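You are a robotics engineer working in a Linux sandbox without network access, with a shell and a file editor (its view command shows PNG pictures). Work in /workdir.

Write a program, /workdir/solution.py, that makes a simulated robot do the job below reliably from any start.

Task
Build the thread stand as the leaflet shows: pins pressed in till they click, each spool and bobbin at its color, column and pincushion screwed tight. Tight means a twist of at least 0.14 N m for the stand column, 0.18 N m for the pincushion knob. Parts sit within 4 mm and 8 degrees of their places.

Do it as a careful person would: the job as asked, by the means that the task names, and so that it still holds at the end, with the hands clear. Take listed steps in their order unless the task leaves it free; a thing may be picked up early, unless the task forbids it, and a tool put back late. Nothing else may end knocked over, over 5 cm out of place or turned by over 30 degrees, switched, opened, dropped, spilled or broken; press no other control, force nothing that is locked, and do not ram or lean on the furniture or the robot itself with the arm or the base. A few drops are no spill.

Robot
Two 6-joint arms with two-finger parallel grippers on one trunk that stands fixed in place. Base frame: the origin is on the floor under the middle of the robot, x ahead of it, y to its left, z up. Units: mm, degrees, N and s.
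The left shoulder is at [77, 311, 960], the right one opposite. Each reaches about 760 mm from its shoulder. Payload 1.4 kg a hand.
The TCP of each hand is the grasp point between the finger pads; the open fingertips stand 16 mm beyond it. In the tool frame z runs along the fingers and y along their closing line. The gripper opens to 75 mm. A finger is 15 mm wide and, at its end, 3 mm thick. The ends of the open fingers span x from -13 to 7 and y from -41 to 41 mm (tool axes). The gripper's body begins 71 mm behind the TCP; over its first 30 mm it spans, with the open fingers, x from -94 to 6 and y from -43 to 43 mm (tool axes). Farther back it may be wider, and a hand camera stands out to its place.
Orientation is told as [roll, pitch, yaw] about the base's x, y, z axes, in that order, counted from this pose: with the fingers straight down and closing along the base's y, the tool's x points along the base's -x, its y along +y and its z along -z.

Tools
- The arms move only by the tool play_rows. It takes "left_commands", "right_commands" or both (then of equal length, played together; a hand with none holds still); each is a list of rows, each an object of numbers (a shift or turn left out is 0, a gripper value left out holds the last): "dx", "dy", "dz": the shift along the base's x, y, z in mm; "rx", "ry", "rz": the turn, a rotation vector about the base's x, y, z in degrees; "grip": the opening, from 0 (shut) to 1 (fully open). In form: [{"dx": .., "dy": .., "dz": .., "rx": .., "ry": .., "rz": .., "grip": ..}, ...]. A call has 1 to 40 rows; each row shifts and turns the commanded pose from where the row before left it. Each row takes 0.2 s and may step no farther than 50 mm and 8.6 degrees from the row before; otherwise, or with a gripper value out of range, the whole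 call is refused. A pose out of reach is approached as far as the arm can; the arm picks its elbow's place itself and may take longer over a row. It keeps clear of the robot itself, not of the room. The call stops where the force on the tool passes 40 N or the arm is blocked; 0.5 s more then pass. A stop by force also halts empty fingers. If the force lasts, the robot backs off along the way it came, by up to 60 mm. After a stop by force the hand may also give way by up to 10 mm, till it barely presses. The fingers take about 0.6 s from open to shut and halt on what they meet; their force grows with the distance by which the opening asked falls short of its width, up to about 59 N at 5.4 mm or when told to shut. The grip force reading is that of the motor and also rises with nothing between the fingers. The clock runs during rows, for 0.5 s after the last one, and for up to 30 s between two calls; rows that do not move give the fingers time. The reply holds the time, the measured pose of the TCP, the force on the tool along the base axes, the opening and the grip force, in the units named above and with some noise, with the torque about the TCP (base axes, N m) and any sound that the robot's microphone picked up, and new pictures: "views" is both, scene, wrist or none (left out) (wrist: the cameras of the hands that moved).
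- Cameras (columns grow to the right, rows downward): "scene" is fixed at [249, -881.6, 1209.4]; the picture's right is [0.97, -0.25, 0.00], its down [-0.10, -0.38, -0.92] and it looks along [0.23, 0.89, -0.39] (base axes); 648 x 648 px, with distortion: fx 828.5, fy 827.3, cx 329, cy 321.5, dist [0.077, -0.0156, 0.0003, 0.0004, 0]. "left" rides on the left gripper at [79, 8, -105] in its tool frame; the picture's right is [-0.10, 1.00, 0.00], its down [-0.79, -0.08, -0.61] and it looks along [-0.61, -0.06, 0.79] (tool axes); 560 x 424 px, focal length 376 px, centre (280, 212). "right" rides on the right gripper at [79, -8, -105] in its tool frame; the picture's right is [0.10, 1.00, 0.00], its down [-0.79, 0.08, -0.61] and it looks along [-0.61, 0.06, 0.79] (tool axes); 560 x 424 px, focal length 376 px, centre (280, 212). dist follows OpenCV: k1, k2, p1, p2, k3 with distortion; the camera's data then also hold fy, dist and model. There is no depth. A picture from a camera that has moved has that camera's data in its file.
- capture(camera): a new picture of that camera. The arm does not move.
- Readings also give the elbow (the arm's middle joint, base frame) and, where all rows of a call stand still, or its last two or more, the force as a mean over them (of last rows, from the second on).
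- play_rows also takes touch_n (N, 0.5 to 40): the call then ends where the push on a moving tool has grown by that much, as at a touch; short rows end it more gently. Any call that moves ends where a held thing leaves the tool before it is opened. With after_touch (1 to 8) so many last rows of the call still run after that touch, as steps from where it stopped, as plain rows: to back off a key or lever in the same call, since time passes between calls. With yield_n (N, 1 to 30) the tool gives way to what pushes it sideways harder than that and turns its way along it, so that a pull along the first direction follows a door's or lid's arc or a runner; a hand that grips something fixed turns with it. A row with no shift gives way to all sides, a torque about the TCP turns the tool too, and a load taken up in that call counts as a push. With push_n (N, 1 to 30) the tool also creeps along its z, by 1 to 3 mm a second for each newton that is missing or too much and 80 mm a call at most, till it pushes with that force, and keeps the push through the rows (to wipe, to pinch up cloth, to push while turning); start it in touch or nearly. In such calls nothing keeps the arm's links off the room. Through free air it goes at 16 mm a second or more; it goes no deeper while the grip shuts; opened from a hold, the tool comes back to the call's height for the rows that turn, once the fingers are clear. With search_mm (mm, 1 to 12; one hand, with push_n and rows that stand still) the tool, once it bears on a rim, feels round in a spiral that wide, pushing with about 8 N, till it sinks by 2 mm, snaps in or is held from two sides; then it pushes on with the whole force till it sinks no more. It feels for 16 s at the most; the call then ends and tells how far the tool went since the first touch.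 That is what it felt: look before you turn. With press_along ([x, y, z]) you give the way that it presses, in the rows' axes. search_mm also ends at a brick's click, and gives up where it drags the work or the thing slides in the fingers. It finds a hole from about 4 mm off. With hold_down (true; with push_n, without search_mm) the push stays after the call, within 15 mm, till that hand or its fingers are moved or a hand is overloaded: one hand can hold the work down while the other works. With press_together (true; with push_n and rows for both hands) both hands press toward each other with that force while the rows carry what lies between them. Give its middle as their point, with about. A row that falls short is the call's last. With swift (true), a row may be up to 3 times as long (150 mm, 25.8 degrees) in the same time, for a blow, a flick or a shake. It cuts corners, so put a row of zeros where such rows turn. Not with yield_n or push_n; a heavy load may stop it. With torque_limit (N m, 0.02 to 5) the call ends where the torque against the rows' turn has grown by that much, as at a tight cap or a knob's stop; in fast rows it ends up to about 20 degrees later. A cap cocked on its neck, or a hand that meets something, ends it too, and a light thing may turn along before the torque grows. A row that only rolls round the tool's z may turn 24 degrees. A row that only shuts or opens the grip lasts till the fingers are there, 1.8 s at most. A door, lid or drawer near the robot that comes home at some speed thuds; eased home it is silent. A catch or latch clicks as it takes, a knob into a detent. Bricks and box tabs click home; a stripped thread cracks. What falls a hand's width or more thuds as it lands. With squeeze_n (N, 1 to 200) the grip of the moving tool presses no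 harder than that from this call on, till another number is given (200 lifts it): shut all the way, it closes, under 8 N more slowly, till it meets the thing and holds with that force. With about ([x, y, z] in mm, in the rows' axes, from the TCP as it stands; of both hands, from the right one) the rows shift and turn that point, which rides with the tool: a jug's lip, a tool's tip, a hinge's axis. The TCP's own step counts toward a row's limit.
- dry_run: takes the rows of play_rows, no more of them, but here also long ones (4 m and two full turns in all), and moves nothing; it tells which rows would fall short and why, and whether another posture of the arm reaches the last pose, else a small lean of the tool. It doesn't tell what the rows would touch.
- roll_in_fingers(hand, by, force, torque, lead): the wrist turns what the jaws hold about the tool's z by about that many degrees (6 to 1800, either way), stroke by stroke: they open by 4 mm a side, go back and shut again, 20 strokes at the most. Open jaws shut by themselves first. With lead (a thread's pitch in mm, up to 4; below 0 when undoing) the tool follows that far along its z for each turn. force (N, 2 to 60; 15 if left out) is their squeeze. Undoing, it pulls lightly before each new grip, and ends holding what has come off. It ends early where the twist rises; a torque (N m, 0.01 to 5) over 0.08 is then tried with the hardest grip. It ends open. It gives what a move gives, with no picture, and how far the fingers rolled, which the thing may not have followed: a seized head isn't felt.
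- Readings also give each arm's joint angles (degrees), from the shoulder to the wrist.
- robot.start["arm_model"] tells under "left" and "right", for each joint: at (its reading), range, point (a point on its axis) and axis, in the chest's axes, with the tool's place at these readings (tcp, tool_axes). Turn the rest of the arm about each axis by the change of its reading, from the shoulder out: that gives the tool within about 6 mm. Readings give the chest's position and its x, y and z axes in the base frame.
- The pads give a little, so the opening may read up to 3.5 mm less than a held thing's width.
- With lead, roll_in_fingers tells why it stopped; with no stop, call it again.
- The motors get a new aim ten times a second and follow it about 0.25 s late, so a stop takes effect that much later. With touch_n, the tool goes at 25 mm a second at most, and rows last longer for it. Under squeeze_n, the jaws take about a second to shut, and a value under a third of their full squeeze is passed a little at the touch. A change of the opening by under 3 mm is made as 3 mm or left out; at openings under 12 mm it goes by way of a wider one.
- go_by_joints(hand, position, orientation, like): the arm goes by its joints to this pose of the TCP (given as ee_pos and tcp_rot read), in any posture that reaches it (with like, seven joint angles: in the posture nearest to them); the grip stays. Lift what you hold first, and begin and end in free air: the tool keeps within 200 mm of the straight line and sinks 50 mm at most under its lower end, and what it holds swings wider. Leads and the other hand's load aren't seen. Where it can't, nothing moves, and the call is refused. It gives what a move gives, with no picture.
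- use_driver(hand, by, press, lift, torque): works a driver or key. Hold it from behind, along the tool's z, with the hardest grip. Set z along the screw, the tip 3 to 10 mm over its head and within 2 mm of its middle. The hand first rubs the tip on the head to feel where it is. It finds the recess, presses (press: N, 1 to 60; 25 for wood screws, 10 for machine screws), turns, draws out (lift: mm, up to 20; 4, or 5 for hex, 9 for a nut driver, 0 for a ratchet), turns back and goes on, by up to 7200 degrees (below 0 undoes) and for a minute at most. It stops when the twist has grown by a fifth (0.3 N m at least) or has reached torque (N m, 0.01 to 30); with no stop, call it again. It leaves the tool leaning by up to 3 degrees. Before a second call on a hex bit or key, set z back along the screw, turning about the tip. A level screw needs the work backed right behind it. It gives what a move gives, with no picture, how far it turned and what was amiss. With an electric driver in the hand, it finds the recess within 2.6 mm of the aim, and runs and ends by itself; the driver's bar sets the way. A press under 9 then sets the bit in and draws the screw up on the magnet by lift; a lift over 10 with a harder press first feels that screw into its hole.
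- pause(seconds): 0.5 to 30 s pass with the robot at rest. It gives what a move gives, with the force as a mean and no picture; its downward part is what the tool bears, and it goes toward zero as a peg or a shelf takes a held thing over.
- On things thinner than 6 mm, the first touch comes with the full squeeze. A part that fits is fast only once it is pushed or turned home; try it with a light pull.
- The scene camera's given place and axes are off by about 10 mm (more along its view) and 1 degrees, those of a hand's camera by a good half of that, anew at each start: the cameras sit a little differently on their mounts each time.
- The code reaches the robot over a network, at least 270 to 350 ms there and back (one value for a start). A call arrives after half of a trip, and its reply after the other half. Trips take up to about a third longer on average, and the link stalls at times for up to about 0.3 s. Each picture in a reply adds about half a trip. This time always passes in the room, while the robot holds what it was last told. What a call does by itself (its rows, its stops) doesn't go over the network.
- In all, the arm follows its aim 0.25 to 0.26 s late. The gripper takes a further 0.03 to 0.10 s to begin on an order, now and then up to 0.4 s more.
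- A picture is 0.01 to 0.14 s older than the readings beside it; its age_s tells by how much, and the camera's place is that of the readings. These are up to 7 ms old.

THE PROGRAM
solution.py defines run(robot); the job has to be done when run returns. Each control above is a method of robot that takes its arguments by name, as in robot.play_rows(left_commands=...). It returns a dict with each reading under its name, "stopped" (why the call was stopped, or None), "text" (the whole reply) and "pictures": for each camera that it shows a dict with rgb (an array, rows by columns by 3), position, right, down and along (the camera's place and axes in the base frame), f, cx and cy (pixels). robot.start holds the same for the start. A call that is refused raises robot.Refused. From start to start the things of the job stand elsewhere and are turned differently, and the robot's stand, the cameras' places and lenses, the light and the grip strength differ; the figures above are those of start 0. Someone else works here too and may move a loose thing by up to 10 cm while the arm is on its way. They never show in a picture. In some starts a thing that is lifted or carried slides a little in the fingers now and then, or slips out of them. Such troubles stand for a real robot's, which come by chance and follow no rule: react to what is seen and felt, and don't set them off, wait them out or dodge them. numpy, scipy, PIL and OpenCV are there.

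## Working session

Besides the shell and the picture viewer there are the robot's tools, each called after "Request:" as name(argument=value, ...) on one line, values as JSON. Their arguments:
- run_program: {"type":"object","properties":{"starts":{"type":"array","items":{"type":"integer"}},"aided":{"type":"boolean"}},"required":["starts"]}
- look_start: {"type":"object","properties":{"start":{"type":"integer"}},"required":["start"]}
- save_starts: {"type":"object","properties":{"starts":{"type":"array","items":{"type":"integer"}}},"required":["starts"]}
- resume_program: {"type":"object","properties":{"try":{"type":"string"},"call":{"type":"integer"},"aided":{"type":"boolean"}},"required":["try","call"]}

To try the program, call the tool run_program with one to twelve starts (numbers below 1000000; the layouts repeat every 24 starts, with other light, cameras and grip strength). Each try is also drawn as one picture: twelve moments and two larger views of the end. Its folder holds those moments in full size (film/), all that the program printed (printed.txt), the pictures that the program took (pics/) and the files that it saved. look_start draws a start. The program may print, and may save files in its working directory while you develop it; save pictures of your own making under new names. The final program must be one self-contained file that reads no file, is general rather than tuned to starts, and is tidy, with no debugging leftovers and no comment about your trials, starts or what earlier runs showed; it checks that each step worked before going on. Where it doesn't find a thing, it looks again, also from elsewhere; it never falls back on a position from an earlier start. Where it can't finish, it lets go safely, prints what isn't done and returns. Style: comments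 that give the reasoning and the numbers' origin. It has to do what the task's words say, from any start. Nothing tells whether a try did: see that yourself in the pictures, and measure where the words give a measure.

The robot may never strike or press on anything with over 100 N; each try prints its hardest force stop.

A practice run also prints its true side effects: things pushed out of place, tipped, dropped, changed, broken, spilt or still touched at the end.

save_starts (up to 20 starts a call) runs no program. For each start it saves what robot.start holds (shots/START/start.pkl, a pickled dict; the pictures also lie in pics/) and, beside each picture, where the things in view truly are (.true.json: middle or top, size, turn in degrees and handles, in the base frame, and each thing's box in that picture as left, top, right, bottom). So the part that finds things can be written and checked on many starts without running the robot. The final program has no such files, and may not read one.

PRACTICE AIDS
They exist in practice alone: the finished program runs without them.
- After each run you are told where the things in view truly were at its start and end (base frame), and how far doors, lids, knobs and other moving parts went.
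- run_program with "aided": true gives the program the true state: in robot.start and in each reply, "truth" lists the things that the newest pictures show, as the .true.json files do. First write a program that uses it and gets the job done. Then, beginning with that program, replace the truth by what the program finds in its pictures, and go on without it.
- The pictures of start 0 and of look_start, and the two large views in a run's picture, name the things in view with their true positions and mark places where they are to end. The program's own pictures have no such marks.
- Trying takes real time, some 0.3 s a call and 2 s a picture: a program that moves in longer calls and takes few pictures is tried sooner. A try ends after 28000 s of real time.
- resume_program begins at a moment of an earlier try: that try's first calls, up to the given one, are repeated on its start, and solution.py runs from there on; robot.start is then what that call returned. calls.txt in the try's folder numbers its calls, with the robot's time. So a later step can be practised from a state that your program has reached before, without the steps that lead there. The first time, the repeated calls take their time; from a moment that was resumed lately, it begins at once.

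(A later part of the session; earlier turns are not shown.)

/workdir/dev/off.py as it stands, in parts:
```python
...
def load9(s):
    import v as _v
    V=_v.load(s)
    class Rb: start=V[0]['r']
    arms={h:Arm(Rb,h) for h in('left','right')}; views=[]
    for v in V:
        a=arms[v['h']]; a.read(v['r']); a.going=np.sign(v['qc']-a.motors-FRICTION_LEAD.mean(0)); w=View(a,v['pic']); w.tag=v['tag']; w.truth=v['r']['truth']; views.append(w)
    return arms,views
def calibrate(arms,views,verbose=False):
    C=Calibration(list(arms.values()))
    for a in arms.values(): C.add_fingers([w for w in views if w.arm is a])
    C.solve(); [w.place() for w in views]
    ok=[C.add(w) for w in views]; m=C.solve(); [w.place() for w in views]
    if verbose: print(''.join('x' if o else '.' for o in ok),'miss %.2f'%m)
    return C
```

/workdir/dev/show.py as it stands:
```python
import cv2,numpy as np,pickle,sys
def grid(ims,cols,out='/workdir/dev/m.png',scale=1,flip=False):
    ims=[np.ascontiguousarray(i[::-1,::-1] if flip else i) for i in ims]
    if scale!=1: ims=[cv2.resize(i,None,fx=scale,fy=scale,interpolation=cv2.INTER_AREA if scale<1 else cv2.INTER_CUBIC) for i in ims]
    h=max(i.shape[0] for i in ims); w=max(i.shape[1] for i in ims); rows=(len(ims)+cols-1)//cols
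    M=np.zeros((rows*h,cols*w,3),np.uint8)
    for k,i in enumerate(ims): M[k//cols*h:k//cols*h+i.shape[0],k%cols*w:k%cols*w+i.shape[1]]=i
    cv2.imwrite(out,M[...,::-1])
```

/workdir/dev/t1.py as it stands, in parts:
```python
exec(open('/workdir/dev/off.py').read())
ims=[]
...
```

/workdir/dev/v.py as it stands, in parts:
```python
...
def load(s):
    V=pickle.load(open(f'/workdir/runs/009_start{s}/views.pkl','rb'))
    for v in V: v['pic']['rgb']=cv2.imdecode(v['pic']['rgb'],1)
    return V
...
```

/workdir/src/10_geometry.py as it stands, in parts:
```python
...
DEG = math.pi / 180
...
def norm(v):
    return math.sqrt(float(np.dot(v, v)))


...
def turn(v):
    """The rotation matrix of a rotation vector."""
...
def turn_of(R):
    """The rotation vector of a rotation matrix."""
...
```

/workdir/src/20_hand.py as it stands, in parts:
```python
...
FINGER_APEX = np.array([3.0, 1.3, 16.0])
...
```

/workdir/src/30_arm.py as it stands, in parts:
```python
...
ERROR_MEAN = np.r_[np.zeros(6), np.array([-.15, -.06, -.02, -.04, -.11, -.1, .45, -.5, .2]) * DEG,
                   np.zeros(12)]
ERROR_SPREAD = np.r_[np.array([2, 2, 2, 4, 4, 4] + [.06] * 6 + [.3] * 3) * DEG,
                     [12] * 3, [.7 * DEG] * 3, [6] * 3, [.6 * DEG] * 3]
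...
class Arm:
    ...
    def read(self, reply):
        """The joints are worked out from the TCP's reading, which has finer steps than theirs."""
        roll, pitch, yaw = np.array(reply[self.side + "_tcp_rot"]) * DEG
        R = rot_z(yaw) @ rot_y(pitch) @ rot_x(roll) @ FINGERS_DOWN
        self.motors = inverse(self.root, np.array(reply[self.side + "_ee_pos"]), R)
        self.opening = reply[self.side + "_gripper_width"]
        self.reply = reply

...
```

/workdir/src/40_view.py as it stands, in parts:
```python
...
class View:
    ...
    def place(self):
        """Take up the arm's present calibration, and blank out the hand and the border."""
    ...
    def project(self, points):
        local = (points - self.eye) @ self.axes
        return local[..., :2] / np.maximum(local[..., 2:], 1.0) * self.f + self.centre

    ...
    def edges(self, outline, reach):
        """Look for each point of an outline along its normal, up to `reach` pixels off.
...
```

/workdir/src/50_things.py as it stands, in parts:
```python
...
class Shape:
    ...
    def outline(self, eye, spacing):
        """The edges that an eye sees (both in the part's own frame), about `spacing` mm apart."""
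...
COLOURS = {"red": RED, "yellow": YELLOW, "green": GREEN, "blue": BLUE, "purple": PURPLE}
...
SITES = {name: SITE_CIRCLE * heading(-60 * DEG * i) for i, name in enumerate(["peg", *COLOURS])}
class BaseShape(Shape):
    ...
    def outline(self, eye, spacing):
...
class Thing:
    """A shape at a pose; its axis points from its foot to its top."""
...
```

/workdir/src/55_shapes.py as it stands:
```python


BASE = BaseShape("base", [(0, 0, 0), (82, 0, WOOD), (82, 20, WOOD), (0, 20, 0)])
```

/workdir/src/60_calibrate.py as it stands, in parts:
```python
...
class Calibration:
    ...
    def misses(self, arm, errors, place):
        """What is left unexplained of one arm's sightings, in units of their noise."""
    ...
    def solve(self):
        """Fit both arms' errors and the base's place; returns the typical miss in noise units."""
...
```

```bash
cd /workdir && D=$(ls -d runs/*/ | tail -1); python3 - <<E
import pickle,numpy as np
np.set_printoptions(precision=2,suppress=True,linewidth=200,sign=' ',floatmode='fixed')
C=pickle.load(open('${D}calls.pkl','rb')); d=np.degrees
run=0;shown=0
for i,c in enumerate(C):
    run=run+1 if len(c['cmds'])==2 else 0
    if run==8 and shown<2:
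        shown+=1; print(d(c['m1']))
        for c in C[i-8:i+3]: print('u',d(c['c1']-c['m0']),'dq',d(c['m1']-c['m0']),'lead',d(c['c1']-c['m1'])[1:4],c['F'])
E
```

```text
[ 23.09   1.02 125.31  18.42 -11.69  16.13]
u [ 0.92  1.59  1.57 -2.08 -0.25  0.55] dq [ 0.72  0.47  1.00 -1.48  0.03  0.10] lead [ 1.13  0.57 -0.61] [0.0, -0.4, 1.9]
u [-0.64 -2.02 -1.38  1.02 -0.77  0.46] dq [-0.22 -0.78 -0.14  0.47 -0.28 -0.03] lead [-1.24 -1.24  0.55] [-0.1, 0.3, -2.6]
u [-0.17 -1.49 -1.34  0.78 -0.39  0.46] dq [-0.07 -0.62 -0.14  0.22  0.04 -0.09] lead [-0.87 -1.19  0.56] [0.6, 0.3, -1.9]
u [ 0.80  1.18 -1.26  0.41 -0.40  0.45] dq [ 0.30  0.09  0.08 -0.19  0.04  0.07] lead [ 1.09 -1.34  0.60] [-2.4, -2.2, -1.3]
u [ 0.29  1.22 -1.36  0.41 -0.40  0.46] dq [ 0.16  0.16 -0.12  0.07 -0.04 -0.01] lead [ 1.06 -1.24  0.34] [-2.3, -1.7, -0.9]
u [-0.75  1.15 -0.83  0.67 -0.40  0.46] dq [-0.31 -0.02 -0.03  0.14  0.04  0.01] lead [ 1.17 -0.81  0.53] [-0.5, 0.2, 0.0]
u [-0.47  1.34 -1.24  0.41 -0.40  0.46] dq [-0.07  0.46 -0.22  0.08 -0.01 -0.07] lead [ 0.88 -1.02  0.33] [-3.5, -1.3, -0.6]
u [-0.17  0.50 -0.83  0.61 -0.40  0.46] dq [ 0.04 -0.04 -0.06  0.07  0.07  0.03] lead [ 0.53 -0.78  0.54] [-0.5, -0.6, -0.9]
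u [-0.47  0.50 -0.83  0.60 -0.39  0.46] dq [-0.05 -0.03  0.07 -0.14 -0.05  0.02] lead [ 0.52 -0.91  0.74] [-1.9, -1.0, -0.4]
u [-0.17  0.50 -0.83  0.72 -0.40  0.46] dq [ 0.13  0.04 -0.04  0.01 -0.02  0.02] lead [ 0.46 -0.79  0.71] [-2.2, -0.8, -0.5]
u [-0.50  0.50 -0.83  0.82 -0.40  0.46] dq [-0.08 -0.00 -0.02  0.03 -0.01  0.01] lead [ 0.50 -0.81  0.80] [-0.7, -0.9, -1.1]
[ 26.20  28.20  83.70  39.48 -18.23  30.90]
u [-0.52  1.72  1.26 -1.36  1.21  0.58] dq [-0.02  0.32  0.63 -0.29  0.51  0.03] lead [ 1.40  0.63 -1.07] [-1.1, -0.7, 1.3]
u [ 0.76 -2.06  0.25  1.05  0.33  0.55] dq [ 0.44 -0.26 -0.15  0.19 -0.04 -0.04] lead [-1.79  0.40  0.86] [4.1, 1.4, 0.3]
u [-0.64 -2.00  0.25  0.96  0.33  0.55] dq [-0.35 -0.17 -0.07  0.11  0.01 -0.00] lead [-1.83  0.32  0.85] [3.2, 2.6, 0.2]
u [-0.18 -1.87  0.67  0.91  0.33  0.55] dq [ 0.00 -0.01  0.01  0.03 -0.05  0.10] lead [-1.86  0.66  0.88] [3.5, 2.0, 0.5]
u [-0.20 -2.05  0.25  1.01  0.33  0.55] dq [-0.02 -0.36  0.02  0.05  0.08 -0.11] lead [-1.68  0.24  0.96] [3.6, 1.9, 0.6]
u [-0.20 -1.00  0.82  0.48  0.34  0.55] dq [-0.00  0.07  0.51 -0.03 -0.09  0.09] lead [-1.07  0.30  0.51] [3.1, 2.0, 0.3]
u [-0.19 -1.00 -1.41 -1.08  0.33  0.55] dq [ 0.03 -0.09  0.04 -1.02 -0.07  0.02] lead [-0.91 -1.46 -0.05] [2.1, 1.5, 0.2]
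u [-0.19 -1.83  0.91  1.09  0.33  0.55] dq [-0.01 -0.35  0.74  0.05  0.09  0.05] lead [-1.48  0.16  1.05] [3.6, 2.3, -0.1]
u [-0.20 -1.00 -1.40  0.48  0.34  0.55] dq [-0.02 -0.12  0.05 -0.17 -0.01 -0.09] lead [-0.88 -1.46  0.65] [-1.3, -0.8, -1.9]
u [-0.20 -1.00 -1.46  0.48  0.33  0.55] dq [-0.03  0.03 -0.13  0.13 -0.04  0.07] lead [-1.03 -1.33  0.35] [-1.2, -0.5, -1.9]
u [ 0.69 -1.00 -1.45  0.48  0.33  0.55] dq [ 0.34  0.02 -0.05 -0.02  0.07  0.02] lead [-1.02 -1.40  0.50] [0.1, -1.0, -1.0]
```

```bash
cd /workdir
sed -i "s/a.going=np.sign(v\['qc'\]-a.motors-FRICTION_LEAD.mean(0))/a.command=v['qc']/; s/views.append(w)$/views+=[w]*int(v['q'][2]>.6 and not(s==9 and v is V[16]))/" dev/off.py
cat > dev/t2.py <<'E'
exec(open('/workdir/dev/off.py').read())
from scipy.sparse import lil_matrix
# joint fit over all starts: global f, cx, cy, apex (x,y,z), base scale, disc rise, wall height; edge-level residuals
S=[]
for s in (4,8,9,10,14,20):
    arms,views=load9(s); C=calibrate(arms,views); E=[]
    for w,at,as_ in C.sightings:
        b=Thing(BASE,w.eye+w.axes@at,w.axes@as_); ol=b.outline(w); seen,f,n,px=w.edges(ol,2)
        X=(ol[0]-b.p)@b.R; r=((px-w.project(ol[0]))*n).sum(1); kind=np.where(ol[3]!=WOOD,0,np.where(X[:,2]<-9,3,np.where(X[:,2]<9,4,np.where(ol[4]>0,2,1))))
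        E.append((w,at,as_,X[f],n[f],px[f],kind[f],r[f],ol[3][f]))
    S.append((C,E))
    k=np.concatenate([e[6] for e in E]); r=np.concatenate([e[7] for e in E]); m=np.concatenate([e[8] for e in E])
    print(s,'res by kind',[round(float(np.median(r[k==i])),2) for i in range(5)],'by colour',[round(float(np.median(r[m==c])),2) for c in COLOURS.values()])
A=[e for C,E in S for e in E if norm(e[1])<340][::3]
def res(g,e,x):
    w,at,as_,X,n,px,kind,_,m=e; X=X.copy()
    for c,name in zip(COLOURS.values(),COLOURS):
        i=m==c; X[i,:2]=SITES[name][:2]*(1+g[3]/57.4)+(X[i,:2]-SITES[name][:2])*(1+g[4]/18.4); X[i,2]+=g[5]
    X[kind==2,:2]*=1+g[6]/82; X[kind==3,2]+=g[7]
    L=at+x[:3]+X@(turn(x[3:]/100)@as_).T; u=L[:,:2]/L[:,2:]; u=u*(1+g[8]*(u**2).sum(1)[:,None])
    return ((u*(w.f+g[0])+w.centre+g[1:3]-px)*n).sum(1)
sp=lil_matrix((sum(len(e[3]) for e in A),9+6*len(A))); sp[:,:9]=1; o=0
for i,e in enumerate(A): sp[o:o+len(e[3]),9+6*i:15+6*i]=1; o+=len(e[3])
f=lambda x:np.concatenate([res(x[:9],e,x[9+6*i:15+6*i]) for i,e in enumerate(A)])
x=np.zeros(sp.shape[1])
from scipy.optimize._numdiff import approx_derivative
for it in range(6):
    r=f(x); J=approx_derivative(f,x,sparsity=sp,abs_step=1e-4).toarray(); w=1/(1+(r/.3)**2); H=(J.T*w)@J; x-=np.linalg.solve(H,(J.T*w)@r)
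print('f cx cy circle disc rise nearrim bottom k1',x[:9],np.sqrt(np.diag(np.linalg.inv(H))[:9])*.2,np.median(abs(f(x))),np.median(abs(f(x*0))))
E
python3 dev/t2.py
```

```text
4 res by kind [-0.06, 0.01, 0.24, -0.33, nan] by colour [-0.11, 0.13, -0.15, -0.13, -0.02]
8 res by kind [-0.01, 0.01, 0.2, -0.31, nan] by colour [-0.06, 0.13, -0.07, -0.06, 0.02]
9 res by kind [-0.12, 0.04, 0.31, -0.28, nan] by colour [-0.15, 0.11, -0.23, -0.19, -0.07]
10 res by kind [-0.07, 0.02, 0.34, -0.39, nan] by colour [-0.11, 0.2, -0.19, -0.16, -0.04]
14 res by kind [-0.04, 0.01, 0.26, -0.39, nan] by colour [-0.12, 0.16, -0.11, -0.07, -0.01]
20 res by kind [-0.04, 0.02, 0.27, -0.35, nan] by colour [-0.12, 0.15, -0.12, -0.08, 0.0]
f cx cy circle disc rise nearrim bottom k1 [-1.67 -0.07  1.   -0.08 -0.04  0.03  0.04  0.72 -0.  ] [0.49 0.14 0.79 0.01 0.01 0.02 0.02 0.06 0.  ] 0.12577829222063955 0.13391965421414442
numpy/_core/fromnumeric.py:3860: RuntimeWarning: Mean of empty slice.
  return _methods._mean(a, axis=axis, dtype=dtype,
numpy/_core/_methods.py:144: RuntimeWarning: invalid value encountered in scalar divide
  ret = ret.dtype.type(ret / rcount)
```

```bash
cd /workdir && sed -i 's/(82, 0, WOOD), (82, 20/(82, 0.6, WOOD), (82, 20/' src/55_shapes.py && cat > dev/t2.py <<'E'
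exec(open('/workdir/dev/off.py').read())
S=[]
for s in (4,8,9,10,14,20):
    arms,views=load9(s); C=calibrate(arms,views); S.append(C)
def solve(C,show=False):
    n=27
    def am(x): return np.concatenate([C.misses(arm,x[3+i*n:3+(i+1)*n]*ERROR_SPREAD,x[:3]) for i,arm in enumerate(C.arms)])
    x=np.r_[C.base.p[:2],math.atan2(*C.base.R[1::-1,0]),np.concatenate([a.errors/ERROR_SPREAD for a in C.arms])]
    o=least_squares(am,x,x_scale='jac',max_nfev=5); x=o.x
    if show:
      for i,a in enumerate(C.arms):
        e=x[3+i*n:3+(i+1)*n]*ERROR_SPREAD; m=C.misses(a,e,x[:3]); print('  ',a.side[0],'bl',e[6:15]/DEG,'tilt',e[18:21]/DEG,'apex',m[-4:],'rms',m[27:-4].reshape(-1,6).std(0))
    return o.cost*2
A0=FINGER_APEX.copy()
for d in ([0,0,0],[0,1,0],[0,2,0],[0,1,2],[0,1,-2],[2,1,0],[-2,1,0]):
    FINGER_APEX[:]=A0+d; print(d,np.round([solve(C) for C in S]))
FINGER_APEX[:]=A0+[0,1,0]
for C in S: solve(C,True)
C=S[3]
for w,at,as_ in C.sightings:
    w.place(); print(w.arm.side[0],w.tag,w.motors/DEG,w.going,(C.base.p-w.eye)@w.axes-at,turn_of(w.axes@as_@C.base.R.T)/DEG)
E
python3 dev/t2.py
```

```text
[0, 0, 0] [187. 309.  85. 170. 224. 219.]
[0, 1, 0] [ 85. 220.  39.  81.  92.  86.]
[0, 2, 0] [ 56. 195.  28.  40.  51.  34.]
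[0, 1, 2] [ 77. 218.  39.  84.  94.  97.]
[0, 1, -2] [ 99. 229.  44.  83.  96.  80.]
[2, 1, 0] [ 37. 184.  21.  33.  42.  39.]
[-2, 1, 0] [199. 322.  89. 178. 205. 200.]
   l bl [-0.17 -0.08  0.   -0.04 -0.12 -0.1   0.74 -0.5   0.02] tilt [ 0.   -1.02 -0.06] apex [ 1.13  0.34 -1.04  0.96] rms [1.23 0.38 0.82 0.86 0.75 0.72]
   r bl [-0.19 -0.12 -0.03 -0.06 -0.13 -0.08  0.66 -0.44 -0.03] tilt [-0.38 -0.28 -0.11] apex [ 1.39  0.94 -1.7   0.59] rms [1.08 0.74 1.25 0.8  0.59 0.66]
   l bl [ 0.04 -0.09  0.02 -0.04 -0.13 -0.11  0.33 -0.52  0.08] tilt [ 1.5  -0.42  0.07] apex [ 0.89  0.5  -0.79  0.5 ] rms [3.24 2.21 2.67 1.24 1.55 1.09]
   r bl [-0.15 -0.06  0.01 -0.04 -0.1  -0.12  0.66 -0.49  0.14] tilt [-0.14 -0.9   0.11] apex [ 1.29  0.66 -1.34  0.53] rms [1.01 0.48 0.58 0.94 0.83 0.57]
   l bl [-0.18 -0.05 -0.01 -0.03 -0.09 -0.09  0.48 -0.49  0.14] tilt [ 0.45  0.04 -0.04] apex [-0.05 -0.16  0.01  0.18] rms [0.46 0.16 0.18 0.25 0.28 0.23]
   r bl [-0.14 -0.07  0.01 -0.08 -0.17 -0.13  0.77 -0.49  0.02] tilt [ 0.3  -1.13 -0.02] apex [ 0.9   0.58 -1.41  0.5 ] rms [0.93 0.26 0.9  1.09 0.2  0.76]
   l bl [-0.16 -0.1  -0.07 -0.09 -0.14 -0.11  0.55 -0.3   0.29] tilt [ 0.46 -0.76  0.07] apex [ 2.42  0.72 -2.41  1.29] rms [1.47 0.99 1.08 1.09 0.71 0.48]
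   r bl [-0.07 -0.05 -0.02 -0.04 -0.06 -0.12  0.39 -0.49  0.2 ] tilt [-0.12 -0.19  0.18] apex [-0.04  0.05 -0.02  0.06] rms [0.52 0.01 0.06 0.36 0.46 0.23]
   l bl [-0.13 -0.01 -0.   -0.06 -0.18 -0.09  0.66 -0.37  0.54] tilt [ 0.02 -0.99 -0.08] apex [ 1.83  0.24 -1.61  1.08] rms [0.7  0.64 0.49 0.62 0.59 0.45]
   r bl [-0.12 -0.09 -0.05 -0.01 -0.01 -0.1   0.75 -0.45  0.34] tilt [ 0.08 -0.81 -0.08] apex [ 1.95  0.93 -1.74  0.47] rms [1.41 0.58 0.58 0.93 0.92 0.71]
   l bl [-0.17 -0.06 -0.05 -0.08 -0.21 -0.13  0.49 -0.37  0.51] tilt [ 0.21 -0.93  0.01] apex [ 2.29  0.4  -2.23  0.83] rms [1.13 1.   0.93 0.54 0.65 0.63]
   r bl [-0.11 -0.06 -0.02 -0.02 -0.11 -0.09  0.46 -0.49  0.17] tilt [-0.32 -0.51 -0.04] apex [ 1.09  0.72 -1.34  0.25] rms [1.07 0.43 0.68 0.81 1.04 0.46]
l over [-13.27  18.63  90.85  66.79   2.73 -42.36] [-0.92  1.   -1.    0.78  1.   -1.  ] [-0.01  0.26 -0.23] [-0.06 -0.16 -0.08]
l over [-19.87  13.8   96.15  66.51  -0.66  13.7 ] [-1. -1.  1. -1. -1.  1.] [-0.01 -0.1  -0.82] [0.06 0.07 0.07]
l base [-24.02  48.29  42.74  82.48  -0.5    0.87] [-1.  1. -1.  1.  1. -1.] [ 0.38  0.13 -0.06] [0.04 0.19 0.04]
l base [-34.82  24.65  93.5   44.19  15.04   6.06] [-1. -1.  1. -1.  1.  1.] [ 0.03 -0.13  0.36] [0.06 0.07 0.05]
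l base [-13.77  24.37  94.46  43.18 -15.31  -6.04] [ 0.62 -1.   -0.97  0.5  -1.   -1.  ] [-0.65 -0.18  0.2 ] [-0.06 -0.02 -0.05]
l base [-31.36  24.58  87.59  50.72  10.95 -54.38] [-0.95  1.   -1.    1.    1.   -1.  ] [-0.51 -0.22  0.12] [-0.16 -0.18  0.01]
l base [-17.56  24.42  87.52  51.19 -11.39  54.57] [ 0.9  1.  -1.   1.  -1.   1. ] [-0.09 -0.5  -0.28] [ 0.09  0.05 -0.04]
r base [41.43 46.48 51.65 62.67  0.72 -0.35] [-0.78  1.   -1.   -1.   -1.    0.98] [-0.2  -0.03  0.04] [-0.04  0.01  0.02]
r base [ 49.78  47.27  53.38  58.96 -14.02  -8.54] [ 0.38  1.   -1.   -1.   -1.   -1.  ] [ 0.01 -0.01 -0.01] [-0.03 -0.07  0.02]
r base [32.65 49.04 51.29 59.52 14.34  8.3 ] [ 0.38 -0.48  1.   -1.    1.    1.  ] [ 0.2  -0.03 -0.04] [ 0.07  0.08 -0.04]
```

```bash
cd /workdir && python3 - <<'E'
s=open('dev/t2.py').read(); s=s[:s.index('A0=FINGER')]+'''
A0=np.array([5,2.5,16.]); D=[np.array(d) for d in np.random.default_rng(0).uniform(-1,1,(16,3))*[2,.8,2]]; Y=[]
for d in D:
    FINGER_APEX[:]=A0+d; Y.append(sum(solve(C) for C in S if C is not S[1]))
D=np.array(D); M=np.c_[np.ones(16),D,D**2,D[:,0]*D[:,1],D[:,0]*D[:,2],D[:,1]*D[:,2]]; c=np.linalg.lstsq(M,Y,rcond=None)[0]
H=np.array([[2*c[4],c[7],c[8]],[c[7],2*c[5],c[9]],[c[8],c[9],2*c[6]]]); d=-np.linalg.solve(H,c[1:4]); print(A0+d,np.sqrt(np.diag(2*np.linalg.inv(H))))
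d=-np.linalg.solve(H[:2,:2],c[1:3]); print('z fixed',A0[:2]+d,np.sqrt(np.diag(2*np.linalg.inv(H[:2,:2]))))
FINGER_APEX[:]=A0+[*d,0]
for C in S: C.solve()
print(np.mean([a.errors/ERROR_SPREAD-ERROR_MEAN/ERROR_SPREAD for C in S for a in C.arms],0)); print(np.std([a.errors/ERROR_SPREAD for C in S for a in C.arms],0))
C=S[1]
for w,at,as_ in C.sightings[:6]:
    w.place(); print(w.arm.side[0],w.tag,w.motors/DEG,w.going,(C.base.p-w.eye)@w.axes-at,turn_of(w.axes@as_@C.base.R.T)/DEG,[x['centre'] for x in w.truth if 'base' in x['name']])
'''
open('dev/t2.py','w').write(s)
E
python3 dev/t2.py
```

```text
[ 5.65  2.24 15.75] [1.06 0.53 1.7 ]
z fixed [5.51 2.31] [0.37 0.17]
[-0.   -0.07  0.21  0.1   0.04 -0.26 -0.02 -0.29  0.06  0.1  -0.06  0.   -0.02  0.1   0.05  0.   -0.   -0.05  0.1  -0.53 -0.    0.79 -0.4  -0.36  0.01 -0.18  0.13]
[0.36 0.24 0.29 0.61 0.23 0.44 0.69 0.35 0.32 0.18 0.61 0.24 0.31 0.15 0.44 0.39 0.13 0.3  0.72 0.49 0.12 0.81 0.65 0.8  0.43 0.44 0.44]
l over [-19.88  13.71  96.34  66.36  -0.88  13.79] [-1.   -1.    0.98 -1.   -0.99  1.  ] [ 0.2  -0.03 -0.22] [ 0.16 -0.08 -0.13] [[525.0, -6.0, 767.0]]
l base [-33.23  44.56  52.36  66.88  -0.76   0.54] [-0.64  1.   -1.    1.    1.   -1.  ] [ 1.36 -0.11 -0.71] [ 0.02  0.02 -0.19] [[525.0, -6.0, 767.0]]
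l base [-41.15  39.54  69.99  53.72  12.     6.06] [-1. -1.  1. -1.  1.  1.] [-3.24 -0.31 -0.49] [ 0.09 -0.66 -0.22] [[525.0, -6.0, 767.0]]
l base [-22.84  39.62  70.3   52.89 -16.94  -8.33] [-1.   -1.    1.   -1.    1.   -0.27] [-0.47 -0.3   1.35] [-0.18  0.15  0.14] [[525.0, -6.0, 767.0]]
l base [-38.3   39.53  64.98  57.77   8.99 -54.7 ] [-1.    1.   -1.    1.    1.    0.84] [-0.23  0.04  0.47] [-0.14  0.05  0.26] [[525.0, -6.0, 767.0]]
l base [-26.79  43.15  55.83  65.52 -11.64  52.31] [-0.98 -1.    1.   -1.   -0.06  1.  ] [0.2  2.4  0.18] [-0.01  0.13  0.15] [[525.0, -6.0, 767.0]]
```

```bash
cd /workdir; ls; wc -l src/*.py dev/*.py
```

```text
dev
pics
runs
shots
solution.py
src
start0
  159 src/10_geometry.py
   30 src/20_hand.py
  199 src/30_arm.py
  114 src/40_view.py
  182 src/50_things.py
    3 src/55_shapes.py
  120 src/60_calibrate.py
   24 dev/alltruth.py
   78 dev/basefit0.py
    5 dev/build.py
   34 dev/calib0.py
   27 dev/col.py
   35 dev/h.py
   24 dev/intr.py
   55 dev/k2.py
   34 dev/kin.py
   12 dev/mont.py
   33 dev/off.py
   12 dev/p1.py
   10 dev/rec.py
    8 dev/show.py
    8 dev/t1.py
   26 dev/t2.py
   29 dev/tail.py
   12 dev/truths.py
   10 dev/v.py
   19 dev/ws.py
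   20 dev/x1.py
 1322 total
```

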